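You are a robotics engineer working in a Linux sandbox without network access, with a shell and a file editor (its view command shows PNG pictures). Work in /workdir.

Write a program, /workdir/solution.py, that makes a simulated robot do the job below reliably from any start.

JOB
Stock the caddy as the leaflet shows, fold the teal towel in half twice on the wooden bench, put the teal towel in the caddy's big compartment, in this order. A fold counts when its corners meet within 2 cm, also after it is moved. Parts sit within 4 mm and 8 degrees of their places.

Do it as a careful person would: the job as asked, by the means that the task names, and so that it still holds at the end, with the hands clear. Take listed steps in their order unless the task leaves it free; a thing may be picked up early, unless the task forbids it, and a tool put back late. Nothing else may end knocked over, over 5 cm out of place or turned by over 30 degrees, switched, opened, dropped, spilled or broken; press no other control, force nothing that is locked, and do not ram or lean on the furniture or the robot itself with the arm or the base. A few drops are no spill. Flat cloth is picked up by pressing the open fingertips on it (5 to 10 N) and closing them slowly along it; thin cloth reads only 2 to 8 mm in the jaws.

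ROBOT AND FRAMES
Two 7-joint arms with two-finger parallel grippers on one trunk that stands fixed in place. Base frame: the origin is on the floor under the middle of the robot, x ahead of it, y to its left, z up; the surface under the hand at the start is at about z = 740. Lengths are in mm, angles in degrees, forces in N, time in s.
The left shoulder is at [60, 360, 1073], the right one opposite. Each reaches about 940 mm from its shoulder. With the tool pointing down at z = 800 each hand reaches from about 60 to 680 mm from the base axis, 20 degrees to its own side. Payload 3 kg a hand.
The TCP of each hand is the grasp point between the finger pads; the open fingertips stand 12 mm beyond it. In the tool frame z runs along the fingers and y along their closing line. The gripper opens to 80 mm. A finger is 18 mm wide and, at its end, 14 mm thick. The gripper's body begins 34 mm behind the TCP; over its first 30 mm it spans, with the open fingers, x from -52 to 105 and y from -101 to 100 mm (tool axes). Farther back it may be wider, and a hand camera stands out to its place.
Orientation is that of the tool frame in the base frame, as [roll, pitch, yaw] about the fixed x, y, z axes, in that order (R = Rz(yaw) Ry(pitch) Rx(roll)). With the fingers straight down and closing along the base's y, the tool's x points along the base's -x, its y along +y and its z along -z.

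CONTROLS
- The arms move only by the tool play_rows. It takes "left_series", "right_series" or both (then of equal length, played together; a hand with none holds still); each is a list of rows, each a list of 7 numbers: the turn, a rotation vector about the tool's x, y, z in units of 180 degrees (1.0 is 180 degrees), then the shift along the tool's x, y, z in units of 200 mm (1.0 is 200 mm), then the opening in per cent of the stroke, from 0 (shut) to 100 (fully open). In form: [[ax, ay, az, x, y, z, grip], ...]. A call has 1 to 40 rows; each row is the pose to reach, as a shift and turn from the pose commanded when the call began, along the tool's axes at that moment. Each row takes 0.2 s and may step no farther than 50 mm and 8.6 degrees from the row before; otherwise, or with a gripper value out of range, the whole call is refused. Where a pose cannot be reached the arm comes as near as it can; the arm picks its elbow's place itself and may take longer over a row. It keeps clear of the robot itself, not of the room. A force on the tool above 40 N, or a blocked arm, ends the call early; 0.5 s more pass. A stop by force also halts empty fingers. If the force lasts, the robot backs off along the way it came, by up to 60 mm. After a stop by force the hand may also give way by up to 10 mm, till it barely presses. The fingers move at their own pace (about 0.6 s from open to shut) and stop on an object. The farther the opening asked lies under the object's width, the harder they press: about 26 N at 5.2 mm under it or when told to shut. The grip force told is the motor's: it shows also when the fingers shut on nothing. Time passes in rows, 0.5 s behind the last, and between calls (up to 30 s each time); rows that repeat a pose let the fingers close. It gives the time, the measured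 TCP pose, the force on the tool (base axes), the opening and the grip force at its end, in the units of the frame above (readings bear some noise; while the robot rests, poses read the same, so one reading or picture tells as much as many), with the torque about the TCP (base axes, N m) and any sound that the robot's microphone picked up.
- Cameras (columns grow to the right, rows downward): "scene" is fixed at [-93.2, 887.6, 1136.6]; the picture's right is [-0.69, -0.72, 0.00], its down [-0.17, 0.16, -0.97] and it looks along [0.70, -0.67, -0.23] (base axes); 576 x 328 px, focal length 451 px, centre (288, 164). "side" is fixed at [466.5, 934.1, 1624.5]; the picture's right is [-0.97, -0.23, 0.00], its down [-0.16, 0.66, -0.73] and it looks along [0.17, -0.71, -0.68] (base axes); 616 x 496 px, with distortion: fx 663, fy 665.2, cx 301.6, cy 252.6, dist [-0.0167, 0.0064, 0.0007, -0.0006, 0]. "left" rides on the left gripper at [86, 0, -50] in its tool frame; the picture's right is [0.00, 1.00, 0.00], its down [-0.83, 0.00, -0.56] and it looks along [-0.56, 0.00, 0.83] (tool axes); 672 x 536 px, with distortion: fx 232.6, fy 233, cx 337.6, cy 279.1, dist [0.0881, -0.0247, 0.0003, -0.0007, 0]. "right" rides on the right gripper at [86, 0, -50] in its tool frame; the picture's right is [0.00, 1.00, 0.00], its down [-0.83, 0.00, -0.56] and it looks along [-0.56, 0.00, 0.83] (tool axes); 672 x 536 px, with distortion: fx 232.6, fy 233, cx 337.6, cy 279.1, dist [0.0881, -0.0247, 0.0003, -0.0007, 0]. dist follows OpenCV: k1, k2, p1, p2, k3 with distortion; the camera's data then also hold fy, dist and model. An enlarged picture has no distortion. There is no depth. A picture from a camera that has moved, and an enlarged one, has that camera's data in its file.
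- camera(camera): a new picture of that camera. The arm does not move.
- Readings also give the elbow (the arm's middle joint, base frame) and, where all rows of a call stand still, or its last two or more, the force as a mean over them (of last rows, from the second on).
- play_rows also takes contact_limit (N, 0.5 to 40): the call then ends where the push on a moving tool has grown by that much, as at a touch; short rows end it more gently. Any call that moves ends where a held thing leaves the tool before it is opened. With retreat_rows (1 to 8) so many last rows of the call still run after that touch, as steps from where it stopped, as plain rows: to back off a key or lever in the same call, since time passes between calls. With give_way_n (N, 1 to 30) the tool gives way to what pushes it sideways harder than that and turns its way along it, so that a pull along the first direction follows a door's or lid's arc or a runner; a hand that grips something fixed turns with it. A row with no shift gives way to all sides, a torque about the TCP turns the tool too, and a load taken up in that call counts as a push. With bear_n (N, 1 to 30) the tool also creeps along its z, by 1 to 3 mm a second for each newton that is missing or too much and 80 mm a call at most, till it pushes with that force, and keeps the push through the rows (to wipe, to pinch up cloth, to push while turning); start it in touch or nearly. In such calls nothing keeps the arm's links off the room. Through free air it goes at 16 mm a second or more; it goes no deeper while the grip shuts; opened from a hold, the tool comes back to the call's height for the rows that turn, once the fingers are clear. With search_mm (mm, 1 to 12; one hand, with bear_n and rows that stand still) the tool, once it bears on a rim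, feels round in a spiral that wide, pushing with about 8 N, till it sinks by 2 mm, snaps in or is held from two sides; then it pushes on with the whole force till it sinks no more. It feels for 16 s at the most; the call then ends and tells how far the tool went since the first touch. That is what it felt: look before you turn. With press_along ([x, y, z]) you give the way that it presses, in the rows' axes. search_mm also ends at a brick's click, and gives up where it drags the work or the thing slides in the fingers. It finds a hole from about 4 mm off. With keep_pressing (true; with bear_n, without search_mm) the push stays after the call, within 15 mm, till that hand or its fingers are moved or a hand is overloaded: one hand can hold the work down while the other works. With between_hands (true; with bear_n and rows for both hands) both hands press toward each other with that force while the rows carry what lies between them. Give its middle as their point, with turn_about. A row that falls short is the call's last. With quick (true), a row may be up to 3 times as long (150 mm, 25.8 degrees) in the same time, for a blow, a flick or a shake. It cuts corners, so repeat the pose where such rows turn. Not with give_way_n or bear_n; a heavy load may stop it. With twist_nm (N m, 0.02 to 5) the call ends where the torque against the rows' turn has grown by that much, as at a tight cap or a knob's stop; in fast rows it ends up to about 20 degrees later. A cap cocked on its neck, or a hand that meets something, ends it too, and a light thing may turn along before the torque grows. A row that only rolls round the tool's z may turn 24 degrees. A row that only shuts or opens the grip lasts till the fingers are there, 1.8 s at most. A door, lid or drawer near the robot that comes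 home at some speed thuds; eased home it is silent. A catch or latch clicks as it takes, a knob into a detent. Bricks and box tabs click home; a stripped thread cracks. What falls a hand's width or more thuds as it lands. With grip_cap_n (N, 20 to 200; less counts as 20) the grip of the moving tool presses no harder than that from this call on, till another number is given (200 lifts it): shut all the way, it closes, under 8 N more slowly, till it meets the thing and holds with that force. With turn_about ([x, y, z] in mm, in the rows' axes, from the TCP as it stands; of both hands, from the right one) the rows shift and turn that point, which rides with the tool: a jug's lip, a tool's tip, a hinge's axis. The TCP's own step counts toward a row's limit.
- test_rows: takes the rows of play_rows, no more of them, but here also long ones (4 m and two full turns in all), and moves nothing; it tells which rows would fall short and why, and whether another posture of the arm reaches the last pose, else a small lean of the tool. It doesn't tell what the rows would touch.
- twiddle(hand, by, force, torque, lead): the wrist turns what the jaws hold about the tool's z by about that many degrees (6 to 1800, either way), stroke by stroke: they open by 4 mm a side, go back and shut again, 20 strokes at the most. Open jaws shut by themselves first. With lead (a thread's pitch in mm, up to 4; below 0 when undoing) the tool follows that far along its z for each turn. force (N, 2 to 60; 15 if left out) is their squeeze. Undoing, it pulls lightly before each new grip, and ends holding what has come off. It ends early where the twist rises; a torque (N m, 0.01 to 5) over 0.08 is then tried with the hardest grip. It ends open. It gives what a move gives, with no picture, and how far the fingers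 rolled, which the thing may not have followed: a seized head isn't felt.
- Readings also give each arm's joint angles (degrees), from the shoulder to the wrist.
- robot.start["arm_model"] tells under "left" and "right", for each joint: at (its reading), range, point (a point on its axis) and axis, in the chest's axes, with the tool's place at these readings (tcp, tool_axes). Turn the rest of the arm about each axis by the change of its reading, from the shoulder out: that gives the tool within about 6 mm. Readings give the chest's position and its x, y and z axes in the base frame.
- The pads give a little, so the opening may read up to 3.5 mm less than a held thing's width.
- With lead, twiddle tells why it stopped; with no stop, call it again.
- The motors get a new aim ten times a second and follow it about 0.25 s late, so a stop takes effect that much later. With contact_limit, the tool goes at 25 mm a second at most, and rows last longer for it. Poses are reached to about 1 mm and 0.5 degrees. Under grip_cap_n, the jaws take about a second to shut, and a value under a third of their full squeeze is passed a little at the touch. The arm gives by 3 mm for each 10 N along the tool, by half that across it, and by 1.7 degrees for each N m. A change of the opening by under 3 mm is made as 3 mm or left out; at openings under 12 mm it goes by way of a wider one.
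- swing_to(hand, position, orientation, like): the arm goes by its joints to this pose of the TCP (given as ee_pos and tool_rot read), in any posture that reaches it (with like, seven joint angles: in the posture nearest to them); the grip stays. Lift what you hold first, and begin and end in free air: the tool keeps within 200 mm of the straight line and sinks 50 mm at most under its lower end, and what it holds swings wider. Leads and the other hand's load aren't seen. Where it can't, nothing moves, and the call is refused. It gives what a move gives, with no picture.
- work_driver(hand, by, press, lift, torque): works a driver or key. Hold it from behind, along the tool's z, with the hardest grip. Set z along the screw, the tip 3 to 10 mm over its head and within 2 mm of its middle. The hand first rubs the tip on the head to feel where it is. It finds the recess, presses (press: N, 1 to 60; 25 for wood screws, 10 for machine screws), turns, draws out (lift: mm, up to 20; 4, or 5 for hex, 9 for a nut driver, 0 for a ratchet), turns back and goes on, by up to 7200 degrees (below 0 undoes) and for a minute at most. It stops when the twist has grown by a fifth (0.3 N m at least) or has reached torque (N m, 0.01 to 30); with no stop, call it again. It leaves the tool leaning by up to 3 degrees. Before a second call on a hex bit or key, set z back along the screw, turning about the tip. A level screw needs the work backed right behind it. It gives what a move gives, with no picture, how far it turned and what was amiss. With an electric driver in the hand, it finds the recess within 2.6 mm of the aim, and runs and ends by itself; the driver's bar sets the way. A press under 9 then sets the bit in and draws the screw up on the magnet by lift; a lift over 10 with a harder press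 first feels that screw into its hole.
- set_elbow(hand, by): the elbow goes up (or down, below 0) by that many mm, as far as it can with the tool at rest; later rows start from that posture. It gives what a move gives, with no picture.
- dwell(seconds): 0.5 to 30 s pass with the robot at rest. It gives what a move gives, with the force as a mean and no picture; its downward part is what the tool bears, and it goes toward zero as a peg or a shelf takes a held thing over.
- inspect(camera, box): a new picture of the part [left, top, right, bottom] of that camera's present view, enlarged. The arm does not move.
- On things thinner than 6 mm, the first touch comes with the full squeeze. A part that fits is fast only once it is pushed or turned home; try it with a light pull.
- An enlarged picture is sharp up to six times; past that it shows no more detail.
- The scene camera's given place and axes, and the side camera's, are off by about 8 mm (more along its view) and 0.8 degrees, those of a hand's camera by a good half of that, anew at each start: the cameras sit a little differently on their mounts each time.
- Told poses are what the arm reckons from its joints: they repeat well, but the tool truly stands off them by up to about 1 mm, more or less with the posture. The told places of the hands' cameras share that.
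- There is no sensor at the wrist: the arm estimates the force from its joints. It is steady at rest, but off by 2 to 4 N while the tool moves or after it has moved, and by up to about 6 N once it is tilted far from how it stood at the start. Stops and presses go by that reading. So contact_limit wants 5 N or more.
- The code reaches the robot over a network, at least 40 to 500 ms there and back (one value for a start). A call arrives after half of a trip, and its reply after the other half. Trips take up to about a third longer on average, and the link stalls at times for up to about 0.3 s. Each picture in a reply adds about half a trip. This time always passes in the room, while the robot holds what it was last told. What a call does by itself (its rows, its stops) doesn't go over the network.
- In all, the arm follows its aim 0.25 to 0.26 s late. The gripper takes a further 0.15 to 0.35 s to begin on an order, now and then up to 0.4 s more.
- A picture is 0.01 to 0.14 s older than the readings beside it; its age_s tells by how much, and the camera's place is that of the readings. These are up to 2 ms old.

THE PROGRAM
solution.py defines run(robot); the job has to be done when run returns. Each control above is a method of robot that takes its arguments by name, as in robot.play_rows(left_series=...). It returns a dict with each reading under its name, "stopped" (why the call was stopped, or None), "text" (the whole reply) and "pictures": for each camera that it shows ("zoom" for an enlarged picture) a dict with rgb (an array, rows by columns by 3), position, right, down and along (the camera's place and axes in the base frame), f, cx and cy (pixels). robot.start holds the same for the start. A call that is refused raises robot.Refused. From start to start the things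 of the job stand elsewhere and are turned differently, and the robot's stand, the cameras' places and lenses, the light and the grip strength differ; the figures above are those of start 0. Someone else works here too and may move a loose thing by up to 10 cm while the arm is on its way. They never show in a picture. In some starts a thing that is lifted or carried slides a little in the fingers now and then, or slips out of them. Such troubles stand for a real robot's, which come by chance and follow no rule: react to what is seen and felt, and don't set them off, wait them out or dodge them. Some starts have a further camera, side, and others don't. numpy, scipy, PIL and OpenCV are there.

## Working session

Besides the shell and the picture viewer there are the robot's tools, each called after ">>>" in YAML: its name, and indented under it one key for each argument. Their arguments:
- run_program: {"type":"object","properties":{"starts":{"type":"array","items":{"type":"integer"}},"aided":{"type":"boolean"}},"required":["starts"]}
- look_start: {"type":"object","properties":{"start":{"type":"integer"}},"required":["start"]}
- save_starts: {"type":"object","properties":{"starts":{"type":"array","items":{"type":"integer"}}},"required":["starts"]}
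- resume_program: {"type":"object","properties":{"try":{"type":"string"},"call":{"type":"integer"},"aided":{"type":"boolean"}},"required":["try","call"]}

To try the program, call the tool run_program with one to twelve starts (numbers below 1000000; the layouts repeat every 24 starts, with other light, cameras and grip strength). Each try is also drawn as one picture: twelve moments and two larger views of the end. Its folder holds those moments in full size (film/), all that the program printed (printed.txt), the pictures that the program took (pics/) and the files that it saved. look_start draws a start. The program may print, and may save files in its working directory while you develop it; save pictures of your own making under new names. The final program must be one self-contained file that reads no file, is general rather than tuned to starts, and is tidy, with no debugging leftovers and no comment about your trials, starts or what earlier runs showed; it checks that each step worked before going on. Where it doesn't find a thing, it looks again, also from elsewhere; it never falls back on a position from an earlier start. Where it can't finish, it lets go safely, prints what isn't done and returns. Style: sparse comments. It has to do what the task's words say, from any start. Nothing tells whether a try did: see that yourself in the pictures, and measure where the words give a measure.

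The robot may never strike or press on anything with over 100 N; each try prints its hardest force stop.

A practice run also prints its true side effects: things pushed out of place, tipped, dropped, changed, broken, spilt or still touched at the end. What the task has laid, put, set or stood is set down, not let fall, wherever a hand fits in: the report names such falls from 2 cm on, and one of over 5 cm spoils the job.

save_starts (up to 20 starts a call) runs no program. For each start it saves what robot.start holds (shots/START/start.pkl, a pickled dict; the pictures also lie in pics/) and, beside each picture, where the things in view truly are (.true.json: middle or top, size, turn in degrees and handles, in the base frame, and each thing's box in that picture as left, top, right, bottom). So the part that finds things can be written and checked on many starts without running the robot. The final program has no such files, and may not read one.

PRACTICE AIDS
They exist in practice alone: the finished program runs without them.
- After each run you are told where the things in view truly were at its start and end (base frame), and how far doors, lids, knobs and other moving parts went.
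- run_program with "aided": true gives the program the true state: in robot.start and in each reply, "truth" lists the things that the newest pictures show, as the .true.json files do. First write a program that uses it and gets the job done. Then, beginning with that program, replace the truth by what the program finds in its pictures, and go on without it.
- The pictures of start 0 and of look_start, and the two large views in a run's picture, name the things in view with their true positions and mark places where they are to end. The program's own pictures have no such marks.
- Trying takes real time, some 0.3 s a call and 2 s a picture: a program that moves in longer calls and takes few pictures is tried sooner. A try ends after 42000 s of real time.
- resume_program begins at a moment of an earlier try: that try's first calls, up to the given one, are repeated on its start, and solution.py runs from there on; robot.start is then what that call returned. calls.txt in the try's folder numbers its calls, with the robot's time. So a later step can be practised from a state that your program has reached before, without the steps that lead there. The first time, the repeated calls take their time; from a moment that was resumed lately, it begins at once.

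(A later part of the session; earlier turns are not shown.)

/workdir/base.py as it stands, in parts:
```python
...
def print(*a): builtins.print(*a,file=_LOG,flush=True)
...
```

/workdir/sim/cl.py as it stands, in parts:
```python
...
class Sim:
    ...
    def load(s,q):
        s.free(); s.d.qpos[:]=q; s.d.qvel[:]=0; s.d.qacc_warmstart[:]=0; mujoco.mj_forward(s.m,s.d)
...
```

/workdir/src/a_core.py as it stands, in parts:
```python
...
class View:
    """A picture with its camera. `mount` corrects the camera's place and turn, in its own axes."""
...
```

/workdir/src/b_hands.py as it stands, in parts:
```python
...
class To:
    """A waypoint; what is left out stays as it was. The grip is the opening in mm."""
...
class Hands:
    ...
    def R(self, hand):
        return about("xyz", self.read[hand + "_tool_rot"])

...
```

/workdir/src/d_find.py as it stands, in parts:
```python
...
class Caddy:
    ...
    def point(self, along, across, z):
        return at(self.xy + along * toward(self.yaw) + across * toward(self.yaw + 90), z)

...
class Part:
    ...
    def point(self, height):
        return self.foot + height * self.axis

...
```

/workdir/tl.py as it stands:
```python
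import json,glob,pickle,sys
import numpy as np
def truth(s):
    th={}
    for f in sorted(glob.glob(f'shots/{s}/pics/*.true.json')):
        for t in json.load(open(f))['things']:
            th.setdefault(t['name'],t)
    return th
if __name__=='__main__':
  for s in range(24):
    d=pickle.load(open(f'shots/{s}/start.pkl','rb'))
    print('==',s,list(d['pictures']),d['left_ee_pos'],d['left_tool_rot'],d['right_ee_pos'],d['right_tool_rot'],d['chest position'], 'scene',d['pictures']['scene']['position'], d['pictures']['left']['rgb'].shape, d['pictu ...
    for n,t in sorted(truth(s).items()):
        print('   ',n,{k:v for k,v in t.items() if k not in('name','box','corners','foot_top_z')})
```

```bash
cd /workdir && cat src/e_room.py src/f_stock.py dev.py q16.py
```

```text
# ---------------------------------------------------------------- room for the hand

# middle and half size of the boxes that make up the hand, in the tool's axes
HAND_BOXES = np.array([(0, 0, -73, 25, 101, 37), (-40, 0, -66, 12, 18, 19), (91, 0, -66, 18, 18, 18),
                       (50, 0, -85, 30, 8, 16), (0, 0, -200, 44, 44, 90), (0, 65, -130, 35, 30, 20)], float)
FINGER_BOXES = np.array([(0, 7, 3, 9, 7, 9), (0, 10, -12, 10, 8, 6), (0, 14, -27, 12, 9, 9)], float)
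AMPLE = 14.0


def clearance(hand, p, R, opening, cloud):
    """How near the hand and forearm come to these points, or to the bench."""
    finger = FINGER_BOXES + (0, opening / 2, 0, 0, 0, 0)
    boxes = np.vstack([HAND_BOXES, finger, finger * (1, -1, 1, 1, 1, 1)])
    beyond = np.abs(((cloud - p) @ R)[:, None] - boxes[:, :3]) - boxes[:, 3:]
    hand_gap = (np.linalg.norm(np.maximum(beyond, 0), axis=2) + np.minimum(beyond.max(2), 0)).min()
    bench_gap = (p[2] + HAND_BOXES[:, :3] @ R[2] - HAND_BOXES[:, 3:] @ np.abs(R[2])).min() - FLOOR_Z - 3
    joint = wrist(hand, p, R)
    arm = unit(SHOULDER[hand] - joint)
    nearest = joint + np.outer(np.clip((cloud - joint) @ arm, 0, 400), arm)
    return min(hand_gap, bench_gap, np.linalg.norm(cloud - nearest, axis=1).min() - 65, joint[2] - 65 - FLOOR_Z)


def wrist_twist(hand, p, R):
    turn = heading((wrist(hand, p, R) - p) @ R) * (1 if hand == LEFT else -1)
    return wrap(turn + 45) - 45


def backing(R):
    """A hand that comes from the side backs off before it rises."""
    return -32 * R[:, 2] * (R[2, 2] > -0.55)


def merit(hand, p, R, opening, cloud):
    """The lesser of room and reach, up to what is ample; below 0 where the pose won't do."""
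    reach = 0.6 * (slack(hand, p, R) + 4)
    if reach < 0 or not -200 < wrist_twist(hand, p, R) < 110 or R[:, 2] @ unit(p - SHOULDER[hand]) < -0.2:
        return -99.0
    gaps = [clearance(hand, p + share * backing(R), R, opening, cloud) for share in ((0, 0.5, 1) if backing(R).any() else (0,))]
    return min(reach, *gaps, AMPLE) - abs(wrist_twist(hand, p, R)) / 90


def poses_at(hand, p, tilt, opening, cloud):
    """The hand's poses with this tilt at a point, with their merits, the best first."""
    near = cloud[np.linalg.norm(cloud - p, axis=1) < np.where(cloud[:, 2] > 800, 420, 210)]
    near = near if len(near) else cloud
    turns = [tool(bearing(hand, p) + turn, tilt) for turn in range(-180, 180, 9)]
    rated = [(merit(hand, p, R, opening, near), To(p, R)) for R in turns]
    return sorted([r for r in rated if r[0] > -2], key=lambda r: -r[0])


class Room:
    """What is known to stand on the bench."""

    def __init__(self, corner, caddy):
        self.corner, self.caddy, self.parts = corner, caddy, {}
        self.leaflet = np.array([at(caddy.xy + (205 + 0.58 * z, y), BENCH_Z + z)
                                 for z in range(0, 270, 24) for y in range(-216, 217, 24)])
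        self.plan = Plan(corner + 5, (caddy.xy[0] + 260, corner[1] + 1235), 3.0)
        self.stocked = []

    def seated(self, colour):
        return Part(colour, at(self.caddy.socket(colour), FLOOR_Z))

    def cloud(self, without=None):
        sockets = [arc(self.caddy.socket(c), SOCKETS[c][4])[::3] for c in SOCKETS]
        parts = [self.seated(c) if c in self.stocked else self.parts[c] for c in {*self.parts, *self.stocked} - {without}]
        return np.vstack([self.leaflet, *self.caddy.walls(), *sockets, *[part.cloud() for part in parts]])


# ---------------------------------------------------------------- stocking

LEAFLET_STEPS = (("red", "yellow", "green"), ("blue", "orange"), ("purple", "pink"))
PARKED = {LEFT: To((400, 560, 1050), tool(0)), RIGHT: To((400, -560, 1050), tool(0))}
OVER_ALL_Z = 912.0
OTHER = {LEFT: RIGHT, RIGHT: LEFT}


def tilts_for(part):
    if part.upright:
        return 0, 15, -15, 30, -30, 42, -42, 52, -52
    return (62,) if part.kind is BRUSH else (62, -62)


def placings(hand, room, colour, foot, tilt):
    """Poses from which to let a part go at its place, the best first."""
    kind, cloud, found = KINDS[colour], room.cloud(colour), []
    for early in (0, 6, 12):
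        poses = poses_at(hand, foot + (kind.held_at + early) * UP, tilt, kind.opening, cloud)
        found += [(score - early / 4 - abs(tilt) / 40, pose) for score, pose in poses]
        if poses and poses[0][0] > AMPLE - 3:
            break
    return sorted(found, key=lambda f: -f[0])


def graspings(hand, room, part, tilt):
    p = part.point(part.kind.held_at)
    if part.upright:
        return poses_at(hand, p, tilt, part.kind.opening, room.cloud(part.colour))
    R = tool(heading(part.axis), tilt - 90) if tilt > 0 else tool(heading(-part.axis), tilt + 90)
    return [(AMPLE, To(p + 4.5 * UP, R))] * int(slack(hand, p, R) > 0)


def stocking_order(caddy):
    """The leaflet's steps; within a step, the farthest socket first."""
    return [c for step in LEAFLET_STEPS for c in sorted(step, key=lambda c: -dist(caddy.socket(c), SHOULDER[LEFT]))]


def outlook(room, caddy):
    """The merit of the hardest placing if the caddy stood there."""
    trial, worst = Room(room.corner, room.caddy), AMPLE
    trial.caddy, trial.parts = caddy, room.parts
    for colour in stocking_order(caddy):
        best, foot = -9.0, trial.seated(colour).foot
        hands = (LEFT,) if KINDS[colour] is BRUSH else (LEFT, RIGHT)
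        for hand, tilt in [(h, t) for h in hands for t in tilts_for(room.parts[colour])]:
            if best < min(worst, 6):
                best = max([best] + [score for score, _ in placings(hand, trial, colour, foot, tilt)[:1]])
        worst = min(worst, best)
        trial.stocked.append(colour)
    return worst


def leeway(pose):
    return [To(pose.p + backing(pose.R)), To(pose.p + 50 * UP, pose.R @ about("y", 3)), To(R=pose.R @ about("y", -3))]


def transfer(hands, room, hand, part, foot, to_beat=-9):
    """The best grasp and placing that the arm can do: (merit, grasp, placing), or None."""
    options = []
    for tilt in tilts_for(part):
        places = placings(hand, room, part.colour, foot, tilt)
        grasps = graspings(hand, room, part, tilt) if places else []
        options += [(min(g + 2, p) + g / 20, grasp, place) for g, grasp in grasps[:6:2] for p, place in places[:14]]
    options = [option for option in options if option[0] > to_beat]
    if options:
        make_way(hands, hand)
    height, refused = OVER_ALL_Z + part.kind.held_at, []
    for score, grasp, place in sorted(options, key=lambda o: -o[0]):
        if len(refused) > 25:
            break
        if grasp in refused or place in refused:
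            continue
        there = route(hand, hands.now(hand), grasp, height)
        if not hands.can(hand, there):
            refused.append(grasp)
        elif not hands.can(hand, there + route(hand, grasp, place, height) + leeway(place)):
            refused.append(place)
        else:
            note("transfer", hand, part.colour, score, "refused", len(refused), "grasp", yaw_and_tilt(hand, grasp.p, grasp.R), "place", yaw_and_tilt(hand, place.p, place.R), place.p[2] - foot[2] - part.kind.held_at)
            return score, grasp, place
    return None


def make_way(hands, hand):
    other = OTHER[hand]
    if dist(hands.p(other), PARKED[other].p) > 30:
        hands.travel(other, PARKED[other], 1020)


def find_caddy(hands, hand, near):
    for far, turn, tilt in ((330, 0, -15), (400, 30, 0), (400, -30, 0)):
        hands.travel(hand, viewpoint(hand, at(near, WALL_Z), far, turn, tilt, 1020), 1020)
        view = hands.look(hand)
        caddy = spot_caddy(view)
        if caddy is not None:
            caddy, clarity = caddy.fitted(view)
            if clarity > 1.5:
                return caddy
    raise Failed("the caddy is not to be seen")


def find_parts(hands, room, wanted):
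    """Looks over the bench till these parts are found, and notes all loose ones on the way."""
    make_way(hands, LEFT)
    missing = set(wanted)
    for offset, turn in (((70, 310), 0), ((90, 420), -30), ((40, 250), 40), ((0, 20), 0), ((-90, 170), -40), ((0, -230), 0)):
        hands.travel(LEFT, viewpoint(LEFT, at(room.caddy.xy + offset, 760), 350, turn, -15, 1000), 1000)
        hands.set_grip(LEFT, OPEN)
        view = hands.look(LEFT)
        for colour in set(KINDS) - set(room.stocked):
            part = spot_part(view, colour, room.caddy, room.plan)
            if part is not None:
                room.parts[colour] = part
                missing.discard(colour)
        if not missing:
            return
    raise Failed("not found: " + ", ".join(f"the {c} {KINDS[c].name}" for c in missing))


def pick(hands, room, hand, part, grasp):
    """Takes a part; returns where it was when the fingers closed, or None."""
    kind = part.kind
    hands.travel(hand, To(grasp.p + 80 * UP, grasp.R, kind.opening), OVER_ALL_Z + kind.held_at)
    view = hands.look(hand)
    seen, clarity = part.settled(view)
    note("before grasp", seen.foot, seen.foot - part.foot, "clarity", clarity * 10, "like", seen.likeness(view) * 10)
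    if clarity < 1.35 or seen.likeness(view) < 0.45:
        return None
    p = grasp.p + seen.point(kind.held_at) - part.point(kind.held_at)
    R = grasp.R if part.upright else about("z", heading(seen.axis) - heading(part.axis)) @ grasp.R
    hands.go(hand, To(p + 32 * UP, R), step=25)
    path = [To(p)] if part.upright else [To(p + 6 * UP), *[To(grip=kind.width + 3)] * 3, To(p)]
    hands.go(hand, *path, step=10, contact_limit=8)
    if hands.p(hand)[2] < p[2] + 7 and abs(hands.set_grip(hand, 0) - kind.width + 1) < 4:
        note("holds", hands.width(hand), hands.p(hand) - p)
        return seen
    note("MISSED", hands.width(hand), hands.p(hand) - p)
    let_go(hands, hand, kind)
    return None


def let_go(hands, hand, kind):
    hands.set_grip(hand, kind.opening)
    now = hands.now(hand)
    hands.go(hand, To(now.p + backing(now.R) * (now.R[2, 0] < 0)), step=12)
    hands.go(hand, To(hands.p(hand) + 70 * UP), step=20)


def holding(hands, hand, kind):
    return hands.width(hand) > min(kind.width, 16) - 5


def cover_fingers(view, pose, width):
    corners = np.array([(x, y, z) for x in (-1, 1) for y in (-1, 1) for z in (-1, 1)])
    for box in FINGER_BOXES:
        for side in (1, -1):
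            view.cover(pose.p + ((box[:3] + (0, width / 2, 0) + corners * (box[3:] + 1)) * (1, side, 1)) @ pose.R.T)
    return view


def in_jaws(hands, hand, view, held):
    """The held part as it sits now: it may have slid or swung between the pads."""
    now, width = hands.now(hand), hands.width(hand)
    closing = now.R[:, 1]
    across = np.cross(closing, held.axis)
    moves = [shift(held.axis, 1.5, 9), shift(across, 1.5, 10), swivel(closing, 1.8, 11)]
    rough, clarity = held.fitted(cover_fingers(view, now, width), moves, True)
    points = np.vstack(rough.lines(view.eye))
    points = points[view.shows(points, 10)]
    low = (points - rough.foot) @ rough.axis < 0.6 * held.kind.held_at
    views = [cover_fingers(hands.close_up(hand, view, part), now, width) for part in (points[low], points[~low]) if len(part) > 5]
    moves = [shift(held.axis, 3, 1), shift(across, 3, 1), swivel(closing, 3, 1), shift(closing, 1, 1), swivel(across, 0.4, 1)]
    fine = rough.tightened(views, moves)
    for tag, p in (("rough", rough), ("fine", fine)):
        d = p.point(p.kind.held_at) - held.point(p.kind.held_at)
        note(tag, "slide", d @ held.axis, "across", d @ across, "aside", d @ closing, "swing", np.degrees(np.cross(held.axis, p.axis) @ closing), "roll", np.degrees(np.cross(held.axis, p.axis) @ across), "clar", clarity * 10)
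    dump(held=held, fine=fine, rough=rough, views=views, view=view, now=now, width=width)
    if dist(fine.point(held.kind.held_at), held.point(held.kind.held_at)) < 5 and fine.axis @ held.axis > 0.997:
        return Part(held.colour, held.foot + closing * ((fine.foot - held.foot) @ closing), held.axis)
    return fine


def line_up(hands, room, hand, held, foot, into_socket):
    """Brings the held part upright over its place; returns it and the mouth it is to enter, or None."""
    view, now = hands.look(hand), hands.now(hand)
    held, mouth = in_jaws(hands, hand, view, held), foot
    if into_socket:
        caddy, clarity = room.caddy.fitted(view)
        mouth, sure = caddy.aim(view, held.colour, room.stocked)
        note("caddy", caddy.xy - room.caddy.xy, caddy.yaw - room.caddy.yaw, clarity * 10, "aim", mouth - caddy.socket(held.colour), sure * 10)
        if sure < 1.6:
            return None
        room.caddy = caddy
    note("in hand", (held.point(held.kind.held_at) - now.p) @ now.R, "miss", mouth - held.foot)
    righted = Rotation.from_rotvec(np.cross(held.axis, UP)).as_matrix() @ now.R
    for R in (righted, now.R):
        end = To(mouth + 12 * UP - R @ now.R.T @ (held.foot - now.p), R)
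        if not hands.go(hand, end, step=10):
            return held.carried(now, hands.now(hand)), mouth
    return None


def set_down(hands, room, hand, held, place, foot, into_socket):
    """Lowers the held part to its place; tells whether it got there."""
    kind = held.kind
    depth = SOCKETS[held.colour][2] - FLOOR_Z if into_socket else 0
    early = place.p[2] - foot[2] - kind.held_at
    start = hands.now(hand)
    if hands.go(hand, *route(hand, start, To(place.p + (depth + 28 - early) * UP, place.R), OVER_ALL_Z + kind.held_at), step=36):
        return False
    for nudge in (0, 2.5, -2.5):
        held = held.carried(start, hands.now(hand))
        lined = line_up(hands, room, hand, held, foot, into_socket) if holding(hands, hand, kind) else None
        if lined is None:
            return False
        held, mouth = lined
        start, cloud = hands.now(hand), room.cloud(held.colour)
        p = start.p + mouth - held.foot + nudge * np.cross(start.R[:, 1], UP)
        deep = depth - early - 1 if into_socket else 4
        while deep > 12 and clearance(hand, p - deep * UP, start.R, kind.opening, cloud) < 0:
            deep -= 3
        hands.go(hand, To(p + 6 * UP), To(p - deep * UP), step=5, contact_limit=7)
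        sunk = p[2] - hands.p(hand)[2]
        note("sunk", sunk, "of", deep, hands.read[hand + "_ft_force"], hands.width(hand))
        if not into_socket or sunk > min(deep - 1, 9):
            return True
        hands.go(hand, To(p + 28 * UP), step=10)
    return False


def in_place(view, room, colour):
    seated = room.seated(colour)
    seen, clarity = seated.settled(view, 1.0)
    note("in place?", colour, seen.foot - seated.foot, clarity * 10, seen.likeness(view) * 10)
    return seen.likeness(view) > 0.35


def relay_spot(room):
    """The place in the big compartment that both hands reach most easily."""
    spots = [room.caddy.point(u, v, FLOOR_Z) for u in (-80, -35, 10) for v in (-75, -28, 15)]
    return min(spots, key=lambda p: max(dist(p, shoulder) for shoulder in SHOULDER.values()))


def choose_move(hands, room, part):
    """Which hand takes the part where: (hand, grasp, placing, foot, whether that is its socket)."""
    foot = room.seated(part.colour).foot
    left = transfer(hands, room, LEFT, part, foot)
    to_beat = -2 if left is None else left[0] + 2
    if to_beat < 4 and part.upright:
        right = transfer(hands, room, RIGHT, part, foot, to_beat)
        if right is not None:
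            return RIGHT, *right[1:], foot, True
        spot = relay_spot(room)
        if transfer(hands, room, RIGHT, Part(part.colour, spot), foot, to_beat) is not None:
            relay = transfer(hands, room, LEFT, part, spot)
            if relay is not None:
                return LEFT, *relay[1:], spot, False
    if left is None:
        raise Failed(f"no way to bring the {part.colour} {part.kind.name} to its socket")
    return LEFT, *left[1:], foot, True


def put_back(hands, hand, kind, grasp):
    if not hands.go(hand, *route(hand, hands.now(hand), To(grasp.p + 25 * UP, grasp.R), OVER_ALL_Z + kind.held_at), step=30):
        hands.go(hand, To(grasp.p - 2 * UP), step=5, contact_limit=6)
        let_go(hands, hand, kind)
    elif holding(hands, hand, kind):
        raise Failed(f"the {kind.name} can't be put back")


def seat(hands, room, colour):
    for _ in range(6):
        part = room.parts[colour]
        hand, grasp, place, foot, into_socket = choose_move(hands, room, part)
        make_way(hands, hand)
        held = pick(hands, room, hand, part, grasp)
        grasp = hands.now(hand)
        if held is not None and set_down(hands, room, hand, held, place, foot, into_socket):
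            let_go(hands, hand, part.kind)
            if not into_socket:
                room.parts[colour] = Part(colour, foot)
                continue
            if in_place(hands.look(hand), room, colour):
                room.stocked.append(colour)
                return note("STOCKED", colour)
        elif held is not None and holding(hands, hand, part.kind):
            put_back(hands, hand, part.kind, grasp)
        make_way(hands, LEFT)
        room.caddy = find_caddy(hands, LEFT, room.caddy.xy)
        find_parts(hands, room, [colour])
    raise Failed(f"the {colour} {KINDS[colour].name} is not in its socket")


def draw_caddy_near(hands, room):
    """Pulls the caddy a little toward the robot by its wall, where its far sockets are out of reach."""
    caddy = room.caddy
    outlooks = {pull: outlook(room, Caddy(caddy.xy - (pull, 0), caddy.yaw)) for pull in (0, 20, 36)}
    pull = min(p for p, score in outlooks.items() if score > min(max(outlooks.values()) - 1, 3))
    note("outlooks", list(outlooks.values()), "pull", pull)
    if not pull:
        return
    holds = [(caddy.point(-143.7, v, 766), 90) for v in (-80, -28, 25)] + [(caddy.point(u, -133.6, 766), 0) for u in (-90, -35, 20)]
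    holds += [(caddy.point(73.6, -28, 766), 90)]
    poses = [To(p, tool(caddy.yaw + way + flip, tilt), 18) for p, way in holds for flip in (0, 180) for tilt in (0, 15, -15, -30, -42)]
    cloud = room.cloud()
    for pose in sorted(poses, key=lambda w: -merit(LEFT, w.p, w.R, 18, cloud) - 2 * -w.R[2, 2])[:8]:
        end = To(pose.p - (pull, 0, 0))
        if merit(LEFT, pose.p, pose.R, 18, cloud) > 0 and hands.can(LEFT, route(LEFT, hands.now(LEFT), pose, CLEAR_Z) + [end]):
            hands.travel(LEFT, To(pose.p + 60 * UP, pose.R, 18))
            seen, clarity = caddy.fitted(hands.look(LEFT))
            if clarity > 1.5 and dist(seen.xy, caddy.xy) < 4 and not hands.go(LEFT, pose, step=10, contact_limit=8):
                hands.set_grip(LEFT, 0)
                hands.go(LEFT, end, To(), step=6)
                hands.set_grip(LEFT, 18)
            hands.go(LEFT, To(hands.p(LEFT) + 60 * UP), step=15)
            break
    room.caddy = find_caddy(hands, LEFT, caddy.xy)


def stock_caddy(hands, room):
    find_parts(hands, room, KINDS)
    draw_caddy_near(hands, room)
    for colour in stocking_order(room.caddy):
        seat(hands, room, colour)


def get_bearings(hands):
    """Finds the bench and the caddy, and trues both hand cameras on the caddy's sockets."""
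    hands.move({RIGHT: [To((560, -380, 1080), tool(0, -10), OPEN)], LEFT: [To((600, 170, 1090), tool(0), OPEN)]})
    bench_view = hands.look(RIGHT)
    caddy = spot_caddy(hands.look(LEFT)) or find_caddy(hands, LEFT, (740, 50))
    for hand in (RIGHT, LEFT):
        make_way(hands, hand)
        for _ in range(3):
            views = []
            for turn, tilt, far in ((-55, -10, 280), (0, -15, 260), (55, -10, 280), (0, 15, 400)):
                hands.travel(hand, viewpoint(hand, caddy.point(15, 25, WALL_Z), far, turn, tilt))
                views.append(hands.look(hand))
            hands.mount[hand], seen, miss = find_mount(views, caddy)
            note("mount", hands.mount[hand], miss * 100)
            if miss < 0.6:
                caddy = seen
                break
            hands.mount[hand] = np.zeros(6)
            caddy = find_caddy(hands, hand, caddy.xy)
        else:
            raise Failed("the caddy's sockets are not clearly seen")
    bench_view.remount(hands.mount[RIGHT])
    return Room(bench_corner(bench_view), caddy)


# ---------------------------------------------------------------- DEV ONLY
import time as _time
_LOG = open("log.txt", "w")
def _fmt(w):
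    if isinstance(w, (np.ndarray, list, tuple)):
        try:
            a = np.array(w, float)
            return str(np.round(a, 1 if np.abs(a).max() < 100 else 0).tolist()).replace(".0,", ",").replace(".0]", "]").replace(" ", "")
        except Exception:
            return str(w)
    return "%.1f" % w if isinstance(w, (float, np.floating)) else str(w)
class Spy:
    me = None
    def __init__(s, robot):
        s._r = robot; s.start = robot.start; s.Refused = robot.Refused; s.n = 0; s.t = robot.start.get("t", 0)
        s.truth = {t["name"]: t for t in robot.start.get("truth", [])}; Spy.me = s
    def __getattr__(s, k):
        f = getattr(s._r, k)
        def call(**kw):
            r = f(**kw); s.n += 1; s.t = r.get("t", s.t)
            if k in ("camera", "inspect"):
                for t in r.get("truth", []):
                    s.truth[t["name"]] = t
                    if t["name"] == "teal towel" and DEV_TOWEL:
                        note("  TRUTH", kw["camera"], t["own_corners"], "top", t["top_z"], "open", str(t["lies_open"]))
            return r
        return call
DEV_TOWEL = True
def note(*words):
    s = Spy.me
    print("%3d %5.1f" % (s.n, s.t) if s else "", *map(_fmt, words), file=_LOG, flush=True)

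def dump(**kw):
    import pickle
    s = Spy.me; t = s.truth.get(kw["held"].colour + " " + kw["held"].kind.name); note("  TRUE in hand", (np.array(t["centre"]) - kw["now"].p) @ kw["now"].R, "tilt", t["tilt"], "prior", (kw["held"].point({"brush": 77, "bottle": 61, "jar": 24}[kw["held"].kind.name]) - kw["now"].p) @ kw["now"].R)
    out = {k: ([vars(x) for x in v] if isinstance(v, list) else {a: b for a, b in vars(v).items() if a != "kind"} if hasattr(v, "__dict__") else v) for k, v in kw.items()}
    pickle.dump((out, t), open("jaws%03d.pkl" % s.n, "wb"))
DEV_TOWEL=False
def run(robot):
    robot = Spy(robot); h = Hands(robot)
    try:
        room = get_bearings(h)
        stock_caddy(h, room)
    except Failed as e:
        note("FAILED", e); print("FAILED", e)
    h.travel(LEFT, PARKED[LEFT], 1020)
```

```bash
cd /workdir && ls runs | tail -12 && ls runs/044_start5 | head -30 && cat runs/044_start5/log.txt | cut -c1-200 | sed -n 1,140p
```

```text
040_start7
041_start0
041_start3
042_start3
042_start5
043_start3
044_start1
044_start10
044_start19
044_start3
044_start5
044_start6
calls.txt
film
film.png
jaws048.pkl
jaws065.pkl
jaws082.pkl
jaws102.pkl
jaws119.pkl
jaws137.pkl
jaws143.pkl
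jaws160.pkl
jaws166.pkl
jaws172.pkl
jaws196.pkl
jaws213.pkl
log.txt
pics
printed.txt
solution.py
  3   1.8 caddy votes 6.0
 12  21.1 marks 28
 12  21.1 mount [1.5,1.2,-8.8,0.6,-0.1,0.7] 22.6
 21  45.9 marks 28
 21  45.9 mount [3.5,-1,13.6,-0,-0.4,0.1] 43.2
 24  56.4 spotted yellow 30.2
 24  56.4 spotted orange 30.4
 24  56.4 spotted pink 19.7
 24  56.4 spotted purple 29.5
 24  56.4 spotted green 31.4
 24  56.4 spotted blue 30.2
 24  56.4 spotted red 34.6
 27  63.8 spotted yellow 26.5
 27  63.8 spotted orange 30.3
 27  63.8 spotted pink 27.3
 27  63.8 spotted purple 31.1
 27  63.8 spotted green 28.6
 27  63.8 spotted blue 28.3
 27  63.8 spotted red 27.9
 27  63.8 outlooks [-3,0.1,-0.1] pull 20
 37  90.8 caddy votes 5.6
 39  90.8 transfer left red 10.1 refused 0 grasp [-0.4,-28] place [-32.9,62] 12.0
 41  96.6 before grasp [574,235,758] [3.3,0.8,0] clarity 28.8 like 10.0
 44 104.2 holds 11.9 [0.1,0.1,0.4]
 48 110.3 rough slide -1.8 across 3.1 aside -0.0 swing -1.5 roll -0.0 clar 27.5
 48 110.3 fine slide 1.1 across 0.8 aside 0.8 swing 3.1 roll 0.1 clar 27.5
 48 110.3   TRUE in hand [-1.3,0.9,4.7] tilt 0 prior [-0.4,-0.1,5.3]
 48 110.3 caddy [1.6,3.2] 0.1 44.2 aim [-1,0.5,0.8] 63.1
 48 110.3 in hand [-2.2,0.9,4.4] miss [-3.9,4.6,-28.2]
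 50 117.2 sunk 27.5 of 28.0 [0.8,3.7,0.8] 11.9
 54 122.5 in place? red [1.3,-1.7,-0.9] 37.7 5.8
 54 122.5 STOCKED red
 56 122.5 transfer left yellow 4.9 refused 0 grasp [-0.5,-28] place [-62,62] 6.0
 58 129.4 before grasp [574,195,758] [3.3,2.1,0] clarity 29.7 like 10.0
 61 137.1 holds 11.9 [-0.2,0.5,0.3]
 65 143.2 rough slide 11.4 across 8.3 aside 0.1 swing -0.5 roll -0.0 clar 21.0
 65 143.2 fine slide 1.3 across -1.5 aside 0.8 swing 2.0 roll 0.7 clar 21.0
 65 143.2   TRUE in hand [-1.3,0.2,4.3] tilt 0 prior [-0.7,-0.5,5.1]
 65 143.2 caddy [1.2,-0.1] -0.6 43.9 aim [0.2,-0.8,-0.5] 93.3
 65 143.2 in hand [-2.5,1.3,4.1] miss [-3.7,2.5,-28.7]
 67 150.1 sunk 34.2 of 34.0 [0.7,3.3,1.6] 11.9
 71 155.2 in place? yellow [1.1,-3.7,-0.7] 28.1 5.8
 71 155.2 STOCKED yellow
 73 155.2 transfer left green 1.4 refused 0 grasp [-0.6,-28] place [-73.5,62] 6.0
 75 162.2 before grasp [574,276,758] [2.3,0.7,0] clarity 27.8 like 10.0
 78 169.9 holds 11.9 [-0.5,0.3,-0.7]
 82 177.0 rough slide -0.9 across 1.5 aside 0.0 swing -2.6 roll 0.0 clar 28.4
 82 177.0 fine slide 1.9 across -0.9 aside 0.8 swing 1.4 roll -0.0 clar 28.4
 82 177.0   TRUE in hand [-2,1.3,3.1] tilt 0 prior [-0.5,-0.3,4]
 82 177.0 caddy [0.2,-1.4] 0.2 46.0 aim [0.1,-0.9,-0.7] 79.1
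 82 177.0 in hand [-2.3,0.5,3.1] miss [-1,1.9,-28]
 84 183.8 sunk 33.4 of 34.0 [1.6,3.1,1] 11.9
 88 189.1 in place? green [1,-3.1,-0.9] 35.5 6.0
 88 189.1 STOCKED green
 91 196.4 transfer right blue 8.0 refused 0 grasp [29.6,15] place [36.8,15] 0.0
 93 196.4 transfer left blue 14.3 refused 0 grasp [-11.9,15] place [-29.2,15] 0.0
 95 203.2 before grasp [859,200,740] [1.4,8.2,1.8] clarity 17.5 like 10.0
 98 209.5 holds 22.0 [1.8,0,7.1]
102 214.1 rough slide 3.6 across 0.7 aside -0.0 swing 1.0 roll 0.0 clar 20.6
102 214.1 fine slide 3.9 across -2.2 aside 0.9 swing 0.8 roll 0.0 clar 20.6
102 214.1   TRUE in hand [14.2,0.5,41.9] tilt 1 prior [14.2,-0.4,46]
102 214.1 in hand [3.5,0.5,6.4] miss [1.8,-0.4,-14]
104 219.8 sunk 3.6 of 4 [0.1,1.6,1.6] 22.0
110 230.5 transfer right blue 8.0 refused 0 grasp [29.6,15] place [36.8,15] 0.0
112 237.3 before grasp [695,3,747] [-3.1,-0.1,2.6] clarity 23.2 like 10.0
115 243.6 holds 22.3 [0,0.5,0.4]
119 247.4 rough slide -2.3 across 2.0 aside 0.0 swing -0.4 roll 0.0 clar 19.0
119 247.4 fine slide -1.0 across -0.4 aside 1.1 swing -1.8 roll -0.5 clar 19.0
119 247.4   TRUE in hand [10.2,-0.9,43] tilt 0 prior [10.8,-0.3,40]
119 247.4 caddy [-2.5,1.8] 0.3 25.1 aim [-1.3,-1.3,3.4] 34.4
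119 247.4 in hand [0.4,-0.1,0.3] miss [-3.2,1.5,-24.4]
121 255.2 sunk 40.0 of 40.0 [0.2,-0.4,-0.4] 22.3
125 260.1 in place? blue [-0.7,-0.4,1] 17.2 7.0
125 260.1 STOCKED blue
128 266.3 transfer left orange 14.2 refused 0 grasp [2.3,15] place [-32.4,15] 0.0
130 271.2 before grasp [819,390,741] [0.4,0,-2.6] clarity 21.7 like 10.0
133 277.5 holds 22.6 [-0.3,0.3,0.5]
137 284.1 rough slide -2.7 across 4.5 aside -0.0 swing 12.2 roll -0.0 clar 19.2
137 284.1 fine slide -1.6 across 1.5 aside 0.9 swing 10.6 roll -0.6 clar 19.2
137 284.1   TRUE in hand [8,1.5,41.3] tilt 0 prior [10.4,-0.3,40.2]
137 284.1 caddy [0.6,-2.2] 0.0 35.4 aim [0,-0.1,-0.2] 47.6
137 284.1 in hand [-1.2,0.6,2.5] miss [14.2,-9,-28.8]
139 290.5 stopped stopped in row 6 (left hand): the force on the tool changed by as much as was asked; the commanded pose now lies on the row's line, as far along as the tool got
139 290.5 sunk 1.8 of 40.0 [0.2,3.5,1.4] 22.6
143 292.1 rough slide 1.6 across -0.4 aside 0.0 swing -12.0 roll -0.0 clar 22.2
143 292.1 fine slide 1.9 across 2.2 aside -0.9 swing -10.3 roll 1.1 clar 22.2
143 292.1   TRUE in hand [8.1,0.8,41.6] tilt 10 prior [16.6,0.1,39.4]
143 292.1 caddy [0.5,0.2] -0.1 34.6 aim [-0.4,0,0.7] 48.8
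143 292.1 in hand [-4.1,-0.3,1.7] miss [-17.1,9.9,-30.1]
145 300.0 sunk 39.7 of 40.0 [-0.5,1.4,0] 22.6
149 305.0 in place? orange [-0.7,1.2,1.7] 20.9 7.0
149 305.0 STOCKED orange
151 305.0 transfer left purple 11.0 refused 0 grasp [-49.2,15] place [-10.8,15] 12.0
153 311.6 before grasp [785,197,741] [2,7.1,2.6] clarity 20.9 like 9.9
156 318.1 holds 44.1 [0.3,0.5,0.2]
160 322.7 rough slide 6.9 across 12.1 aside 0.0 swing 15.5 roll -0.0 clar 18.7
160 322.7 fine slide 7.2 across 11.6 aside -0.5 swing 14.7 roll 1.0 clar 18.7
160 322.7   TRUE in hand [4.6,0.5,16.3] tilt 0 prior [4.8,-0.6,18.6]
160 322.7 caddy [-1.6,-0.7] -0.1 33.6 aim [0,-0.1,-0] 56.5
160 322.7 in hand [-13.2,-1,-3.7] miss [-3,1,-36.4]
162 329.3 stopped stopped in row 5 (left hand): the force on the tool changed by as much as was asked; the commanded pose now lies on the row's line, as far along as the tool got
162 329.3 sunk -2.9 of 5.0 [-0.6,2.1,-1.3] 44.1
166 330.8 rough slide 9.0 across 14.3 aside -0.1 swing -5.2 roll 0.0 clar 18.6
166 330.8 fine slide 8.9 across 14.0 aside 0.1 swing -5.4 roll -0.3 clar 18.6
166 330.8   TRUE in hand [4.9,0.8,16.3] tilt 15 prior [-3.7,-0.7,12.7]
166 330.8 caddy [-0.4,0] -0.2 28.3 aim [0,-0.1,-0] 58.9
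166 330.8 in hand [-29.8,-0.9,-4.4] miss [-17.8,4.2,-37.4]
168 336.6 stopped stopped in row 2 (left hand): the force on the tool changed by as much as was asked; the commanded pose now lies on the row's line, as far along as the tool got
168 336.6 sunk -15.3 of 5.0 [2.6,4.2,1.1] 44.1
172 337.9 rough slide 2.7 across 3.3 aside -0.0 swing -4.4 roll 0.0 clar 16.5
172 337.9 fine slide 0.9 across 0.7 aside -0.1 swing -0.8 roll 0.1 clar 16.5
172 337.9   TRUE in hand [4.3,0.1,15.6] tilt 10 prior [-21.9,-0.7,12.8]
172 337.9 caddy [-5,-0.7] -0.1 30.5 aim [0.2,0,0.4] 42.9
172 337.9 in hand [-29.8,-1,-4.4] miss [-6,-0.3,-27.2]
174 343.5 stopped stopped in row 2 (left hand): the force on the tool changed by as much as was asked; the commanded pose now lies on the row's line, as far along as the tool got
174 343.5 sunk -14.5 of 5.0 [0.3,1.3,1] 44.1
182 360.7 caddy votes 5.4
185 367.1 spotted pink 20.3
185 367.1 spotted purple 28.9
187 367.1 transfer left purple 11.0 refused 0 grasp [-48.9,15] place [-11.7,15] 12.0
189 373.9 before grasp [786,198,742] [1.2,3.5,2.6] clarity 21.3 like 9.4
192 380.7 holds 43.8 [0.2,0.3,0.3]
196 386.0 rough slide 1.8 across -1.2 aside -0.0 swing -0.1 roll 0.0 clar 23.6
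196 386.0 fine slide 1.9 across -1.3 aside -0.2 swing 0.1 roll 0.3 clar 23.6
196 386.0   TRUE in hand [4.8,0.2,16.7] tilt 1 prior [4.9,-0.3,18.7]
196 386.0 caddy [0.8,0.6] -0.1 35.4 aim [0,0.1,-0.1] 54.5
196 386.0 in hand [-0,-0.4,0.3] miss [1,0.9,-27.2]
198 392.4 sunk 4.5 of 5.0 [-1.7,0.6,2.1] 43.8
202 397.3 in place? purple [-1.1,-0.1,0] 21.0 9.7
202 397.3 STOCKED purple
204 397.3 transfer left pink 13.5 refused 0 grasp [-7.8,0] place [2.4,0] 0.0
206 404.2 before grasp [785,270,739] [0,9.7,-0.4] clarity 16.1 like 10.0
209 411.1 holds 43.5 [0,-0.4,-0.6]
213 416.4 rough slide -15.7 across -6.4 aside -0.0 swing 13.0 roll -0.0 clar 17.1
213 416.4 fine slide -15.2 across -6.9 aside -0.6 swing 11.3 roll 1.6 clar 17.1
213 416.4   TRUE in hand [1.3,0.6,13.9] tilt 0 prior [0.1,0.4,18.4]
213 416.4 caddy [-0.9,-0.7] 0.1 26.5 aim [-0.1,-0.1,0.4] 47.6
213 416.4 in hand [7,-0.2,14.5] miss [14.1,-1,-13.8]
215 423.1 sunk 17.6 of 17.0 [-0.6,1.5,0.8] 43.5
219 427.8 in place? pink [-3.8,4.7,-1.7] 18.5 7.8
```

```bash
cd /workdir && cat off.py vw.py t_h4.py; cat ik.py
```

```text
exec(open('/workdir/vw.py').read())
from tl import truth
import pickle,os
np.set_printoptions(precision=2,suppress=True,linewidth=170)
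def cal(run,hand='left'):
    f=f'runs/{run}/cal_{hand}.pkl'
    if not os.path.exists(f):
        s=int(run.split('start')[1])%24; T=truth(s); c=Caddy(T['grey caddy']['centre'],T['grey caddy']['yaw'])
        fs=sorted(glob.glob(f'runs/{run}/pics/*_{hand}.png'))[2:6]
        m,c,miss=find_mount([load(x) for x in fs],c); pickle.dump((m,c.xy,c.yaw),open(f,'wb'))
    m,xy,yaw=pickle.load(open(f,'rb')); return m,Caddy(xy,yaw)
def tcp(v):
    A=np.array([[0,1,0],[-0.83,0,-0.56],[-0.56,0,0.83]],float).T; A=Rotation.from_matrix(A).as_matrix()
    R=v.told_axes@A.T; return To(v.told_at-R@CAMERA_AT,R)
def edge_off(v,p,n,span=2.5):
    t=np.arange(-span,span+.01,.05); prof=v.sample(cv2.GaussianBlur(v.rgb.astype(np.float32),(0,0),.6),(p+t[:,None]*n)[None])[0]
    g=ndimage.gaussian_filter1d(np.linalg.norm(np.gradient(prof,axis=0),axis=1),5); return t[g.argmax()]
def zoom(v,c,r,lines=(),size=500):
    Z=size/(2*r); M=np.array([[Z,0,-(c[0]-r)*Z],[0,Z,-(c[1]-r)*Z]]); im=cv2.warpAffine(v.rgb[:,:,::-1].copy(),M,(size,size),flags=cv2.INTER_CUBIC)
    for l in lines:
        for q in (v.project(l)-c+r)*Z:
            if np.abs(q).max()<5000: cv2.circle(im,tuple(np.round(q*8).astype(int)),9,(255,0,255),-1,cv2.LINE_AA,3)
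    return im
import glob,json,re,sys
exec("".join(open(f).read() for f in sorted(glob.glob('/workdir/src/*.py'))))
def load(png,mount=None):
    d=json.load(open(png[:-4]+'.json')); d['rgb']=cv2.imread(png)[:,:,::-1]; return View(d,mount)
def grid(ims,cols,out='pics/a.jpg'):
    ims=list(ims)
    while len(ims)%cols: ims.append(np.zeros_like(ims[0]))
    cv2.imwrite(out,np.vstack([np.hstack(ims[i:i+cols]) for i in range(0,len(ims),cols)]),[cv2.IMWRITE_JPEG_QUALITY,90])
def topdown(v,c,r,pitch=1.0,z=742):
    pl=Plan(np.array(c[:2])-r,np.array(c[:2])+r,pitch); im=pl.draw(v,v.rgb,z)[:,:,::-1].copy()
    return im,(lambda p:tuple(int(round(x)) for x in ((np.array(p[:2])-pl.low)/pitch)[::-1]))
exec(open('off.py').read())
def note(*w): print(*[round(x,1) if isinstance(x,float) else x for x in w])
m,c=cal('042_start3'); v=load('runs/042_start3/pics/043_left.png',m); now=tcp(v)
Z=[load(f'runs/043_start3/pics/{n}_zoom.png',m) for n in ('047','046')]
class H:
    def now(s,h): return now
    def width(s,h): return 11.2
    def close_up(s,*a): return Z.pop(0)
G=tool(0,-28); p=Part('red',now.p+now.R@G.T@np.array([-79,0,-4.6]),now.R@G.T@np.array([1,0,0.]))
zz=list(Z); f=in_jaws(H(),LEFT,v,p); print((f.point(77)-now.p)@now.R)
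ims=[]
for z in zz:
    im=zoom(z,np.array([336,269]),269,f.lines(z.eye),700); ims.append(im)
grid(ims,2)
import pickle
exec(open('/workdir/vw.py').read())
_d=pickle.load(open('/workdir/shots/0/start.pkl','rb'))
class Arm:
    def __init__(s,hand):
        m=_d['arm_model'][hand]; s.at=np.array(m['at']); s.rng=np.array(m['range']); s.pt=np.array(m['point'])+[0,0,1073]; s.ax=np.array(m['axis']); s.ax/=np.linalg.norm(s.ax,axis=1)[:,None]
        s.tcp=np.array(m['tcp'])+[0,0,1073]; s.R0=Rotation.from_matrix(np.array(m['tool_axes']).T).as_matrix(); s.hand=hand
    def fk(s,q):
        R=np.eye(3); t=np.zeros(3); P=[];A=[]
        for i in range(7):
            p=R@s.pt[i]+t; a=R@s.ax[i]; P.append(p); A.append(a)
            Q=Rotation.from_rotvec(a*np.radians(q[i]-s.at[i])).as_matrix(); R=Q@R; t=Q@(t-p)+p
        return R@s.tcp+t,R@s.R0,np.array(P),np.array(A)
    def step(s,q,p,R,iters=30,null=0.0):
        q=q.copy(); mid=s.rng.mean(1); half=(s.rng[:,1]-s.rng[:,0])/2
        for k in range(iters):
            p0,R0,P,A=s.fk(q); e=np.r_[(p-p0)/300,Rotation.from_matrix(R@R0.T).as_rotvec()]
            J=np.vstack([np.cross(A,p0-P).T/300,A.T]); u=(q-mid)/half
            W=np.diag(1/(1+50*np.abs(u)**12)); Ji=W@J.T@np.linalg.inv(J@W@J.T+1e-4*np.eye(6))
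            dq=Ji@e
            if null and k<iters-5: dq+=(np.eye(7)-Ji@J)@(-null*u**7)
            dq*=min(1,0.3/max(np.abs(dq).max(),1e-9)); q=np.clip(q+np.degrees(dq),s.rng[:,0],s.rng[:,1])
            if not null and np.abs(e).max()<2e-4: break
        p0,R0,_,_=s.fk(q); return q,dist(p0,p)+3*turn_between(R0,R)
    def follow(s,q,ways,null=0.05):
        p0,R0,_,_=s.fk(q); a=To(p0,R0,0); worst=1e9; err=0
        for p,R in ways:
            b=To(p,R,0); n=int(max(dist(a.p,b.p)/60,turn_between(a.R,b.R)/12))+1
            for i in range(1,n+1):
                w=between(a,b,i/n); q,e=s.step(q,w.p,w.R,9,null); err=max(err,e); worst=min(worst,s.margin(q))
            a=b
        return q,worst,err
    def margin(s,q): return np.minimum(q-s.rng[:,0],s.rng[:,1]-q).min()
ARM={h:Arm(h) for h in SHOULDER}
def flat_tool(azimuth, pitch, camera):
    z = np.array([*toward(azimuth) * np.cos(np.radians(pitch)), -np.sin(np.radians(pitch))])
    x = at(toward(azimuth + 90 * camera), 0)
    return np.column_stack([x, np.cross(z, x), z])
```

```bash
cd /workdir && cat > t_j1.py <<'EOF'
exec(open('off.py').read())
def mkview(d):
    v=View.__new__(View); v.__dict__.update(d); return v
def mkpart(d): return Part(d['colour'],d['foot'],d['axis'])
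def loadj(f):
    o,t=pickle.load(open(f,'rb')); now=To(o['now']['p'],o['now']['R'],0)
    return dict(held=mkpart(o['held']),fine=mkpart(o['fine']),rough=mkpart(o['rough']),views=[mkview(x) for x in o['views']],view=mkview(o['view']),now=now,width=o['width'],t=t,f=f)
if __name__=='__main__':
  for f in sorted(glob.glob('runs/044_*/jaws*.pkl')):
    j=loadj(f); h=j['held']; t=j['t']; c={"brush": 77, "bottle": 61, "jar": 24}[h.kind.name]
    d=(np.array(t['centre'])-h.point(c)); cl=j['now'].R[:,1]; ac=np.cross(cl,h.axis)
    print(f[9:-4],h.colour,'true-prior slide %.1f across %.1f aside %.1f tilt %s prior tilt %.0f'%(d@h.axis,d@ac,d@cl,t['tilt'],np.degrees(np.arccos(h.axis[2]))), 'w',j['width'])
  print(t)
EOF
python3 t_j1.py
```

```text
start1/jaws048 red true-prior slide -1.3 across 1.1 aside -0.2 tilt 5 prior tilt 1 w 11.8
start1/jaws066 yellow true-prior slide 1.2 across 2.9 aside 0.4 tilt 6 prior tilt 0 w 11.5
start1/jaws072 yellow true-prior slide -0.7 across 1.0 aside -0.3 tilt 2 prior tilt 0 w 11.5
start1/jaws078 yellow true-prior slide -1.5 across 1.5 aside 0.1 tilt 3 prior tilt 0 w 11.5
start1/jaws102 yellow true-prior slide -0.2 across -0.1 aside 0.3 tilt 0 prior tilt 0 w 12.0
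start1/jaws119 green true-prior slide 1.8 across 0.5 aside 0.4 tilt 2 prior tilt 0 w 11.8
start1/jaws125 green true-prior slide -0.7 across -6.5 aside -0.5 tilt 9 prior tilt 0 w 11.8
start1/jaws131 green true-prior slide -0.8 across -7.3 aside -0.5 tilt 9 prior tilt 0 w 11.8
start1/jaws155 green true-prior slide -0.3 across -0.4 aside -0.9 tilt 0 prior tilt 0 w 12.0
start1/jaws161 green true-prior slide -0.8 across -9.7 aside -0.1 tilt 12 prior tilt 0 w 12.0
start1/jaws167 green true-prior slide -0.1 across -9.7 aside -1.6 tilt 12 prior tilt 0 w 11.8
start1/jaws191 green true-prior slide 1.2 across 0.2 aside -1.0 tilt 0 prior tilt 0 w 11.8
start1/jaws197 green true-prior slide -2.1 across -9.7 aside -0.5 tilt 12 prior tilt 0 w 11.8
start1/jaws203 green true-prior slide -2.5 across -9.9 aside -1.6 tilt 13 prior tilt 0 w 11.8
start1/jaws227 green true-prior slide 0.3 across -1.1 aside -0.9 tilt 0 prior tilt 0 w 12.0
start1/jaws233 green true-prior slide -2.0 across -9.5 aside -0.5 tilt 12 prior tilt 0 w 12.0
start1/jaws239 green true-prior slide -2.3 across -9.4 aside -1.5 tilt 12 prior tilt 0 w 12.0
start1/jaws263 green true-prior slide 0.3 across -0.3 aside -0.3 tilt 0 prior tilt 0 w 12.0
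start1/jaws269 green true-prior slide -0.9 across -8.3 aside -1.1 tilt 12 prior tilt 0 w 12.0
start1/jaws275 green true-prior slide -0.8 across -8.0 aside -0.6 tilt 12 prior tilt 0 w 12.0
start1/jaws299 green true-prior slide 0.6 across 0.3 aside -0.2 tilt 0 prior tilt 0 w 12.0
start1/jaws305 green true-prior slide -1.4 across -9.3 aside -0.6 tilt 11 prior tilt 0 w 12.0
start1/jaws311 green true-prior slide -0.5 across -8.7 aside -0.8 tilt 11 prior tilt 0 w 12.0
start10/jaws038 green true-prior slide -0.1 across -0.4 aside 0.3 tilt 0 prior tilt 0 w 11.5
start10/jaws055 yellow true-prior slide 0.6 across 0.0 aside 0.3 tilt 0 prior tilt 0 w 11.8
start10/jaws072 red true-prior slide -0.4 across -0.2 aside -0.2 tilt 0 prior tilt 0 w 11.8
start10/jaws089 orange true-prior slide -0.0 across 1.6 aside -0.8 tilt 0 prior tilt 0 w 22.4
start10/jaws106 blue true-prior slide -0.2 across 2.2 aside 0.5 tilt 1 prior tilt 0 w 22.2
start10/jaws112 blue true-prior slide 1.4 across 7.5 aside 1.2 tilt 10 prior tilt 1 w 22.2
start10/jaws130 pink true-prior slide 3.1 across -1.5 aside -0.0 tilt 0 prior tilt 0 w 43.2
start10/jaws177 purple true-prior slide 4.1 across -2.3 aside -0.2 tilt 0 prior tilt 0 w 43.5
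start10/jaws193 purple true-prior slide 3.1 across -2.7 aside 0.7 tilt 1 prior tilt 0 w 42.9
start10/jaws199 purple true-prior slide 3.4 across -1.5 aside 1.0 tilt 0 prior tilt 0 w 42.9
start19/jaws045 red true-prior slide 1.5 across -0.7 aside 0.1 tilt 0 prior tilt 0 w 12.0
start19/jaws062 yellow true-prior slide 0.4 across -0.5 aside -0.2 tilt 0 prior tilt 0 w 11.9
start19/jaws079 green true-prior slide 0.4 across 0.6 aside 0.7 tilt 1 prior tilt 1 w 11.7
start3/jaws035 red true-prior slide 1.0 across -0.7 aside 1.1 tilt 0 prior tilt 0 w 11.9
start3/jaws052 yellow true-prior slide 0.8 across 0.0 aside 0.2 tilt 0 prior tilt 0 w 11.7
start5/jaws048 red true-prior slide 1.0 across -0.1 aside 1.0 tilt 0 prior tilt 0 w 11.9
start5/jaws065 yellow true-prior slide 0.8 across -0.4 aside 0.8 tilt 0 prior tilt 0 w 11.9
start5/jaws082 green true-prior slide 1.8 across -0.1 aside 1.6 tilt 0 prior tilt 0 w 11.9
start5/jaws102 blue true-prior slide 4.0 across -1.0 aside 0.9 tilt 1 prior tilt 0 w 22.0
start5/jaws119 blue true-prior slide -2.8 across 1.4 aside -0.5 tilt 0 prior tilt 0 w 22.3
start5/jaws137 orange true-prior slide -0.5 across 2.6 aside 1.9 tilt 0 prior tilt 1 w 22.6
start5/jaws143 orange true-prior slide 1.7 across 8.6 aside 0.7 tilt 10 prior tilt 1 w 22.6
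start5/jaws160 purple true-prior slide 2.3 across -0.4 aside 1.1 tilt 0 prior tilt 0 w 44.1
start5/jaws166 purple true-prior slide -7.4 across -5.7 aside 1.5 tilt 15 prior tilt 0 w 44.1
start5/jaws172 purple true-prior slide -13.4 across -22.8 aside 0.8 tilt 10 prior tilt 1 w 44.1
start5/jaws196 purple true-prior slide 1.9 across -0.4 aside 0.5 tilt 1 prior tilt 1 w 43.8
start5/jaws213 pink true-prior slide 4.5 across -1.2 aside 0.2 tilt 0 prior tilt 0 w 43.5
start6/jaws035 green true-prior slide 0.0 across -0.1 aside -1.1 tilt 0 prior tilt 0 w 11.8
start6/jaws041 green true-prior slide 0.2 across -0.5 aside -1.0 tilt 0 prior tilt 0 w 11.8
start6/jaws047 green true-prior slide 0.4 across -0.5 aside -0.9 tilt 1 prior tilt 1 w 11.8
start6/jaws071 green true-prior slide 0.8 across -0.9 aside 0.5 tilt 0 prior tilt 1 w 11.6
start6/jaws078 green true-prior slide -3.7 across 2.5 aside -1.0 tilt 1 prior tilt 11 w 11.6
start6/jaws085 green true-prior slide -1.7 across 0.7 aside -0.5 tilt 1 prior tilt 4 w 11.6
start6/jaws110 green true-prior slide 0.1 across -0.4 aside -0.3 tilt 0 prior tilt 0 w 11.8
start6/jaws116 green true-prior slide 0.6 across -0.9 aside -1.6 tilt 1 prior tilt 1 w 11.8
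start6/jaws122 green true-prior slide 0.2 across -0.2 aside -1.0 tilt 1 prior tilt 0 w 11.8
start6/jaws146 green true-prior slide -1.0 across 0.0 aside -0.4 tilt 0 prior tilt 0 w 11.8
start6/jaws152 green true-prior slide -0.3 across -0.8 aside -1.3 tilt 1 prior tilt 1 w 11.8
start6/jaws158 green true-prior slide 0.8 across -0.2 aside -0.7 tilt 0 prior tilt 0 w 11.8
start6/jaws182 green true-prior slide -0.5 across -1.1 aside -0.6 tilt 0 prior tilt 0 w 11.8
start6/jaws188 green true-prior slide 0.4 across -0.8 aside -0.9 tilt 1 prior tilt 1 w 11.8
start6/jaws205 yellow true-prior slide 0.9 across 0.0 aside 0.1 tilt 0 prior tilt 0 w 11.8
start6/jaws222 red true-prior slide -0.1 across -0.2 aside 0.3 tilt 0 prior tilt 0 w 11.8
start6/jaws229 red true-prior slide -4.7 across 4.4 aside -1.1 tilt 0 prior tilt 18 w 11.8
start6/jaws235 red true-prior slide -2.0 across 0.3 aside -0.9 tilt 3 prior tilt 0 w 11.8
start6/jaws252 orange true-prior slide -2.2 across -0.0 aside 0.2 tilt 1 prior tilt 1 w 22.0
start6/jaws258 orange true-prior slide 1.0 across 5.6 aside 0.4 tilt 7 prior tilt 0 w 22.0
start6/jaws264 orange true-prior slide 1.6 across 6.1 aside -0.4 tilt 7 prior tilt 0 w 22.0
start6/jaws281 blue true-prior slide -1.4 across 1.5 aside -1.5 tilt 1 prior tilt 0 w 21.4
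start6/jaws298 purple true-prior slide 0.9 across -0.2 aside 0.8 tilt 1 prior tilt 0 w 43.0
start6/jaws315 pink true-prior slide 3.7 across -1.5 aside -0.5 tilt 0 prior tilt 0 w 43.5
{'name': 'pink jar', 'centre': [627.0, 34.0, 818.0], 'size': [44.0, 43.0, 48.0], 'yaw': -174.0, 'tilt': 0, 'foot_top_z': [794.0, 842.0]}
```

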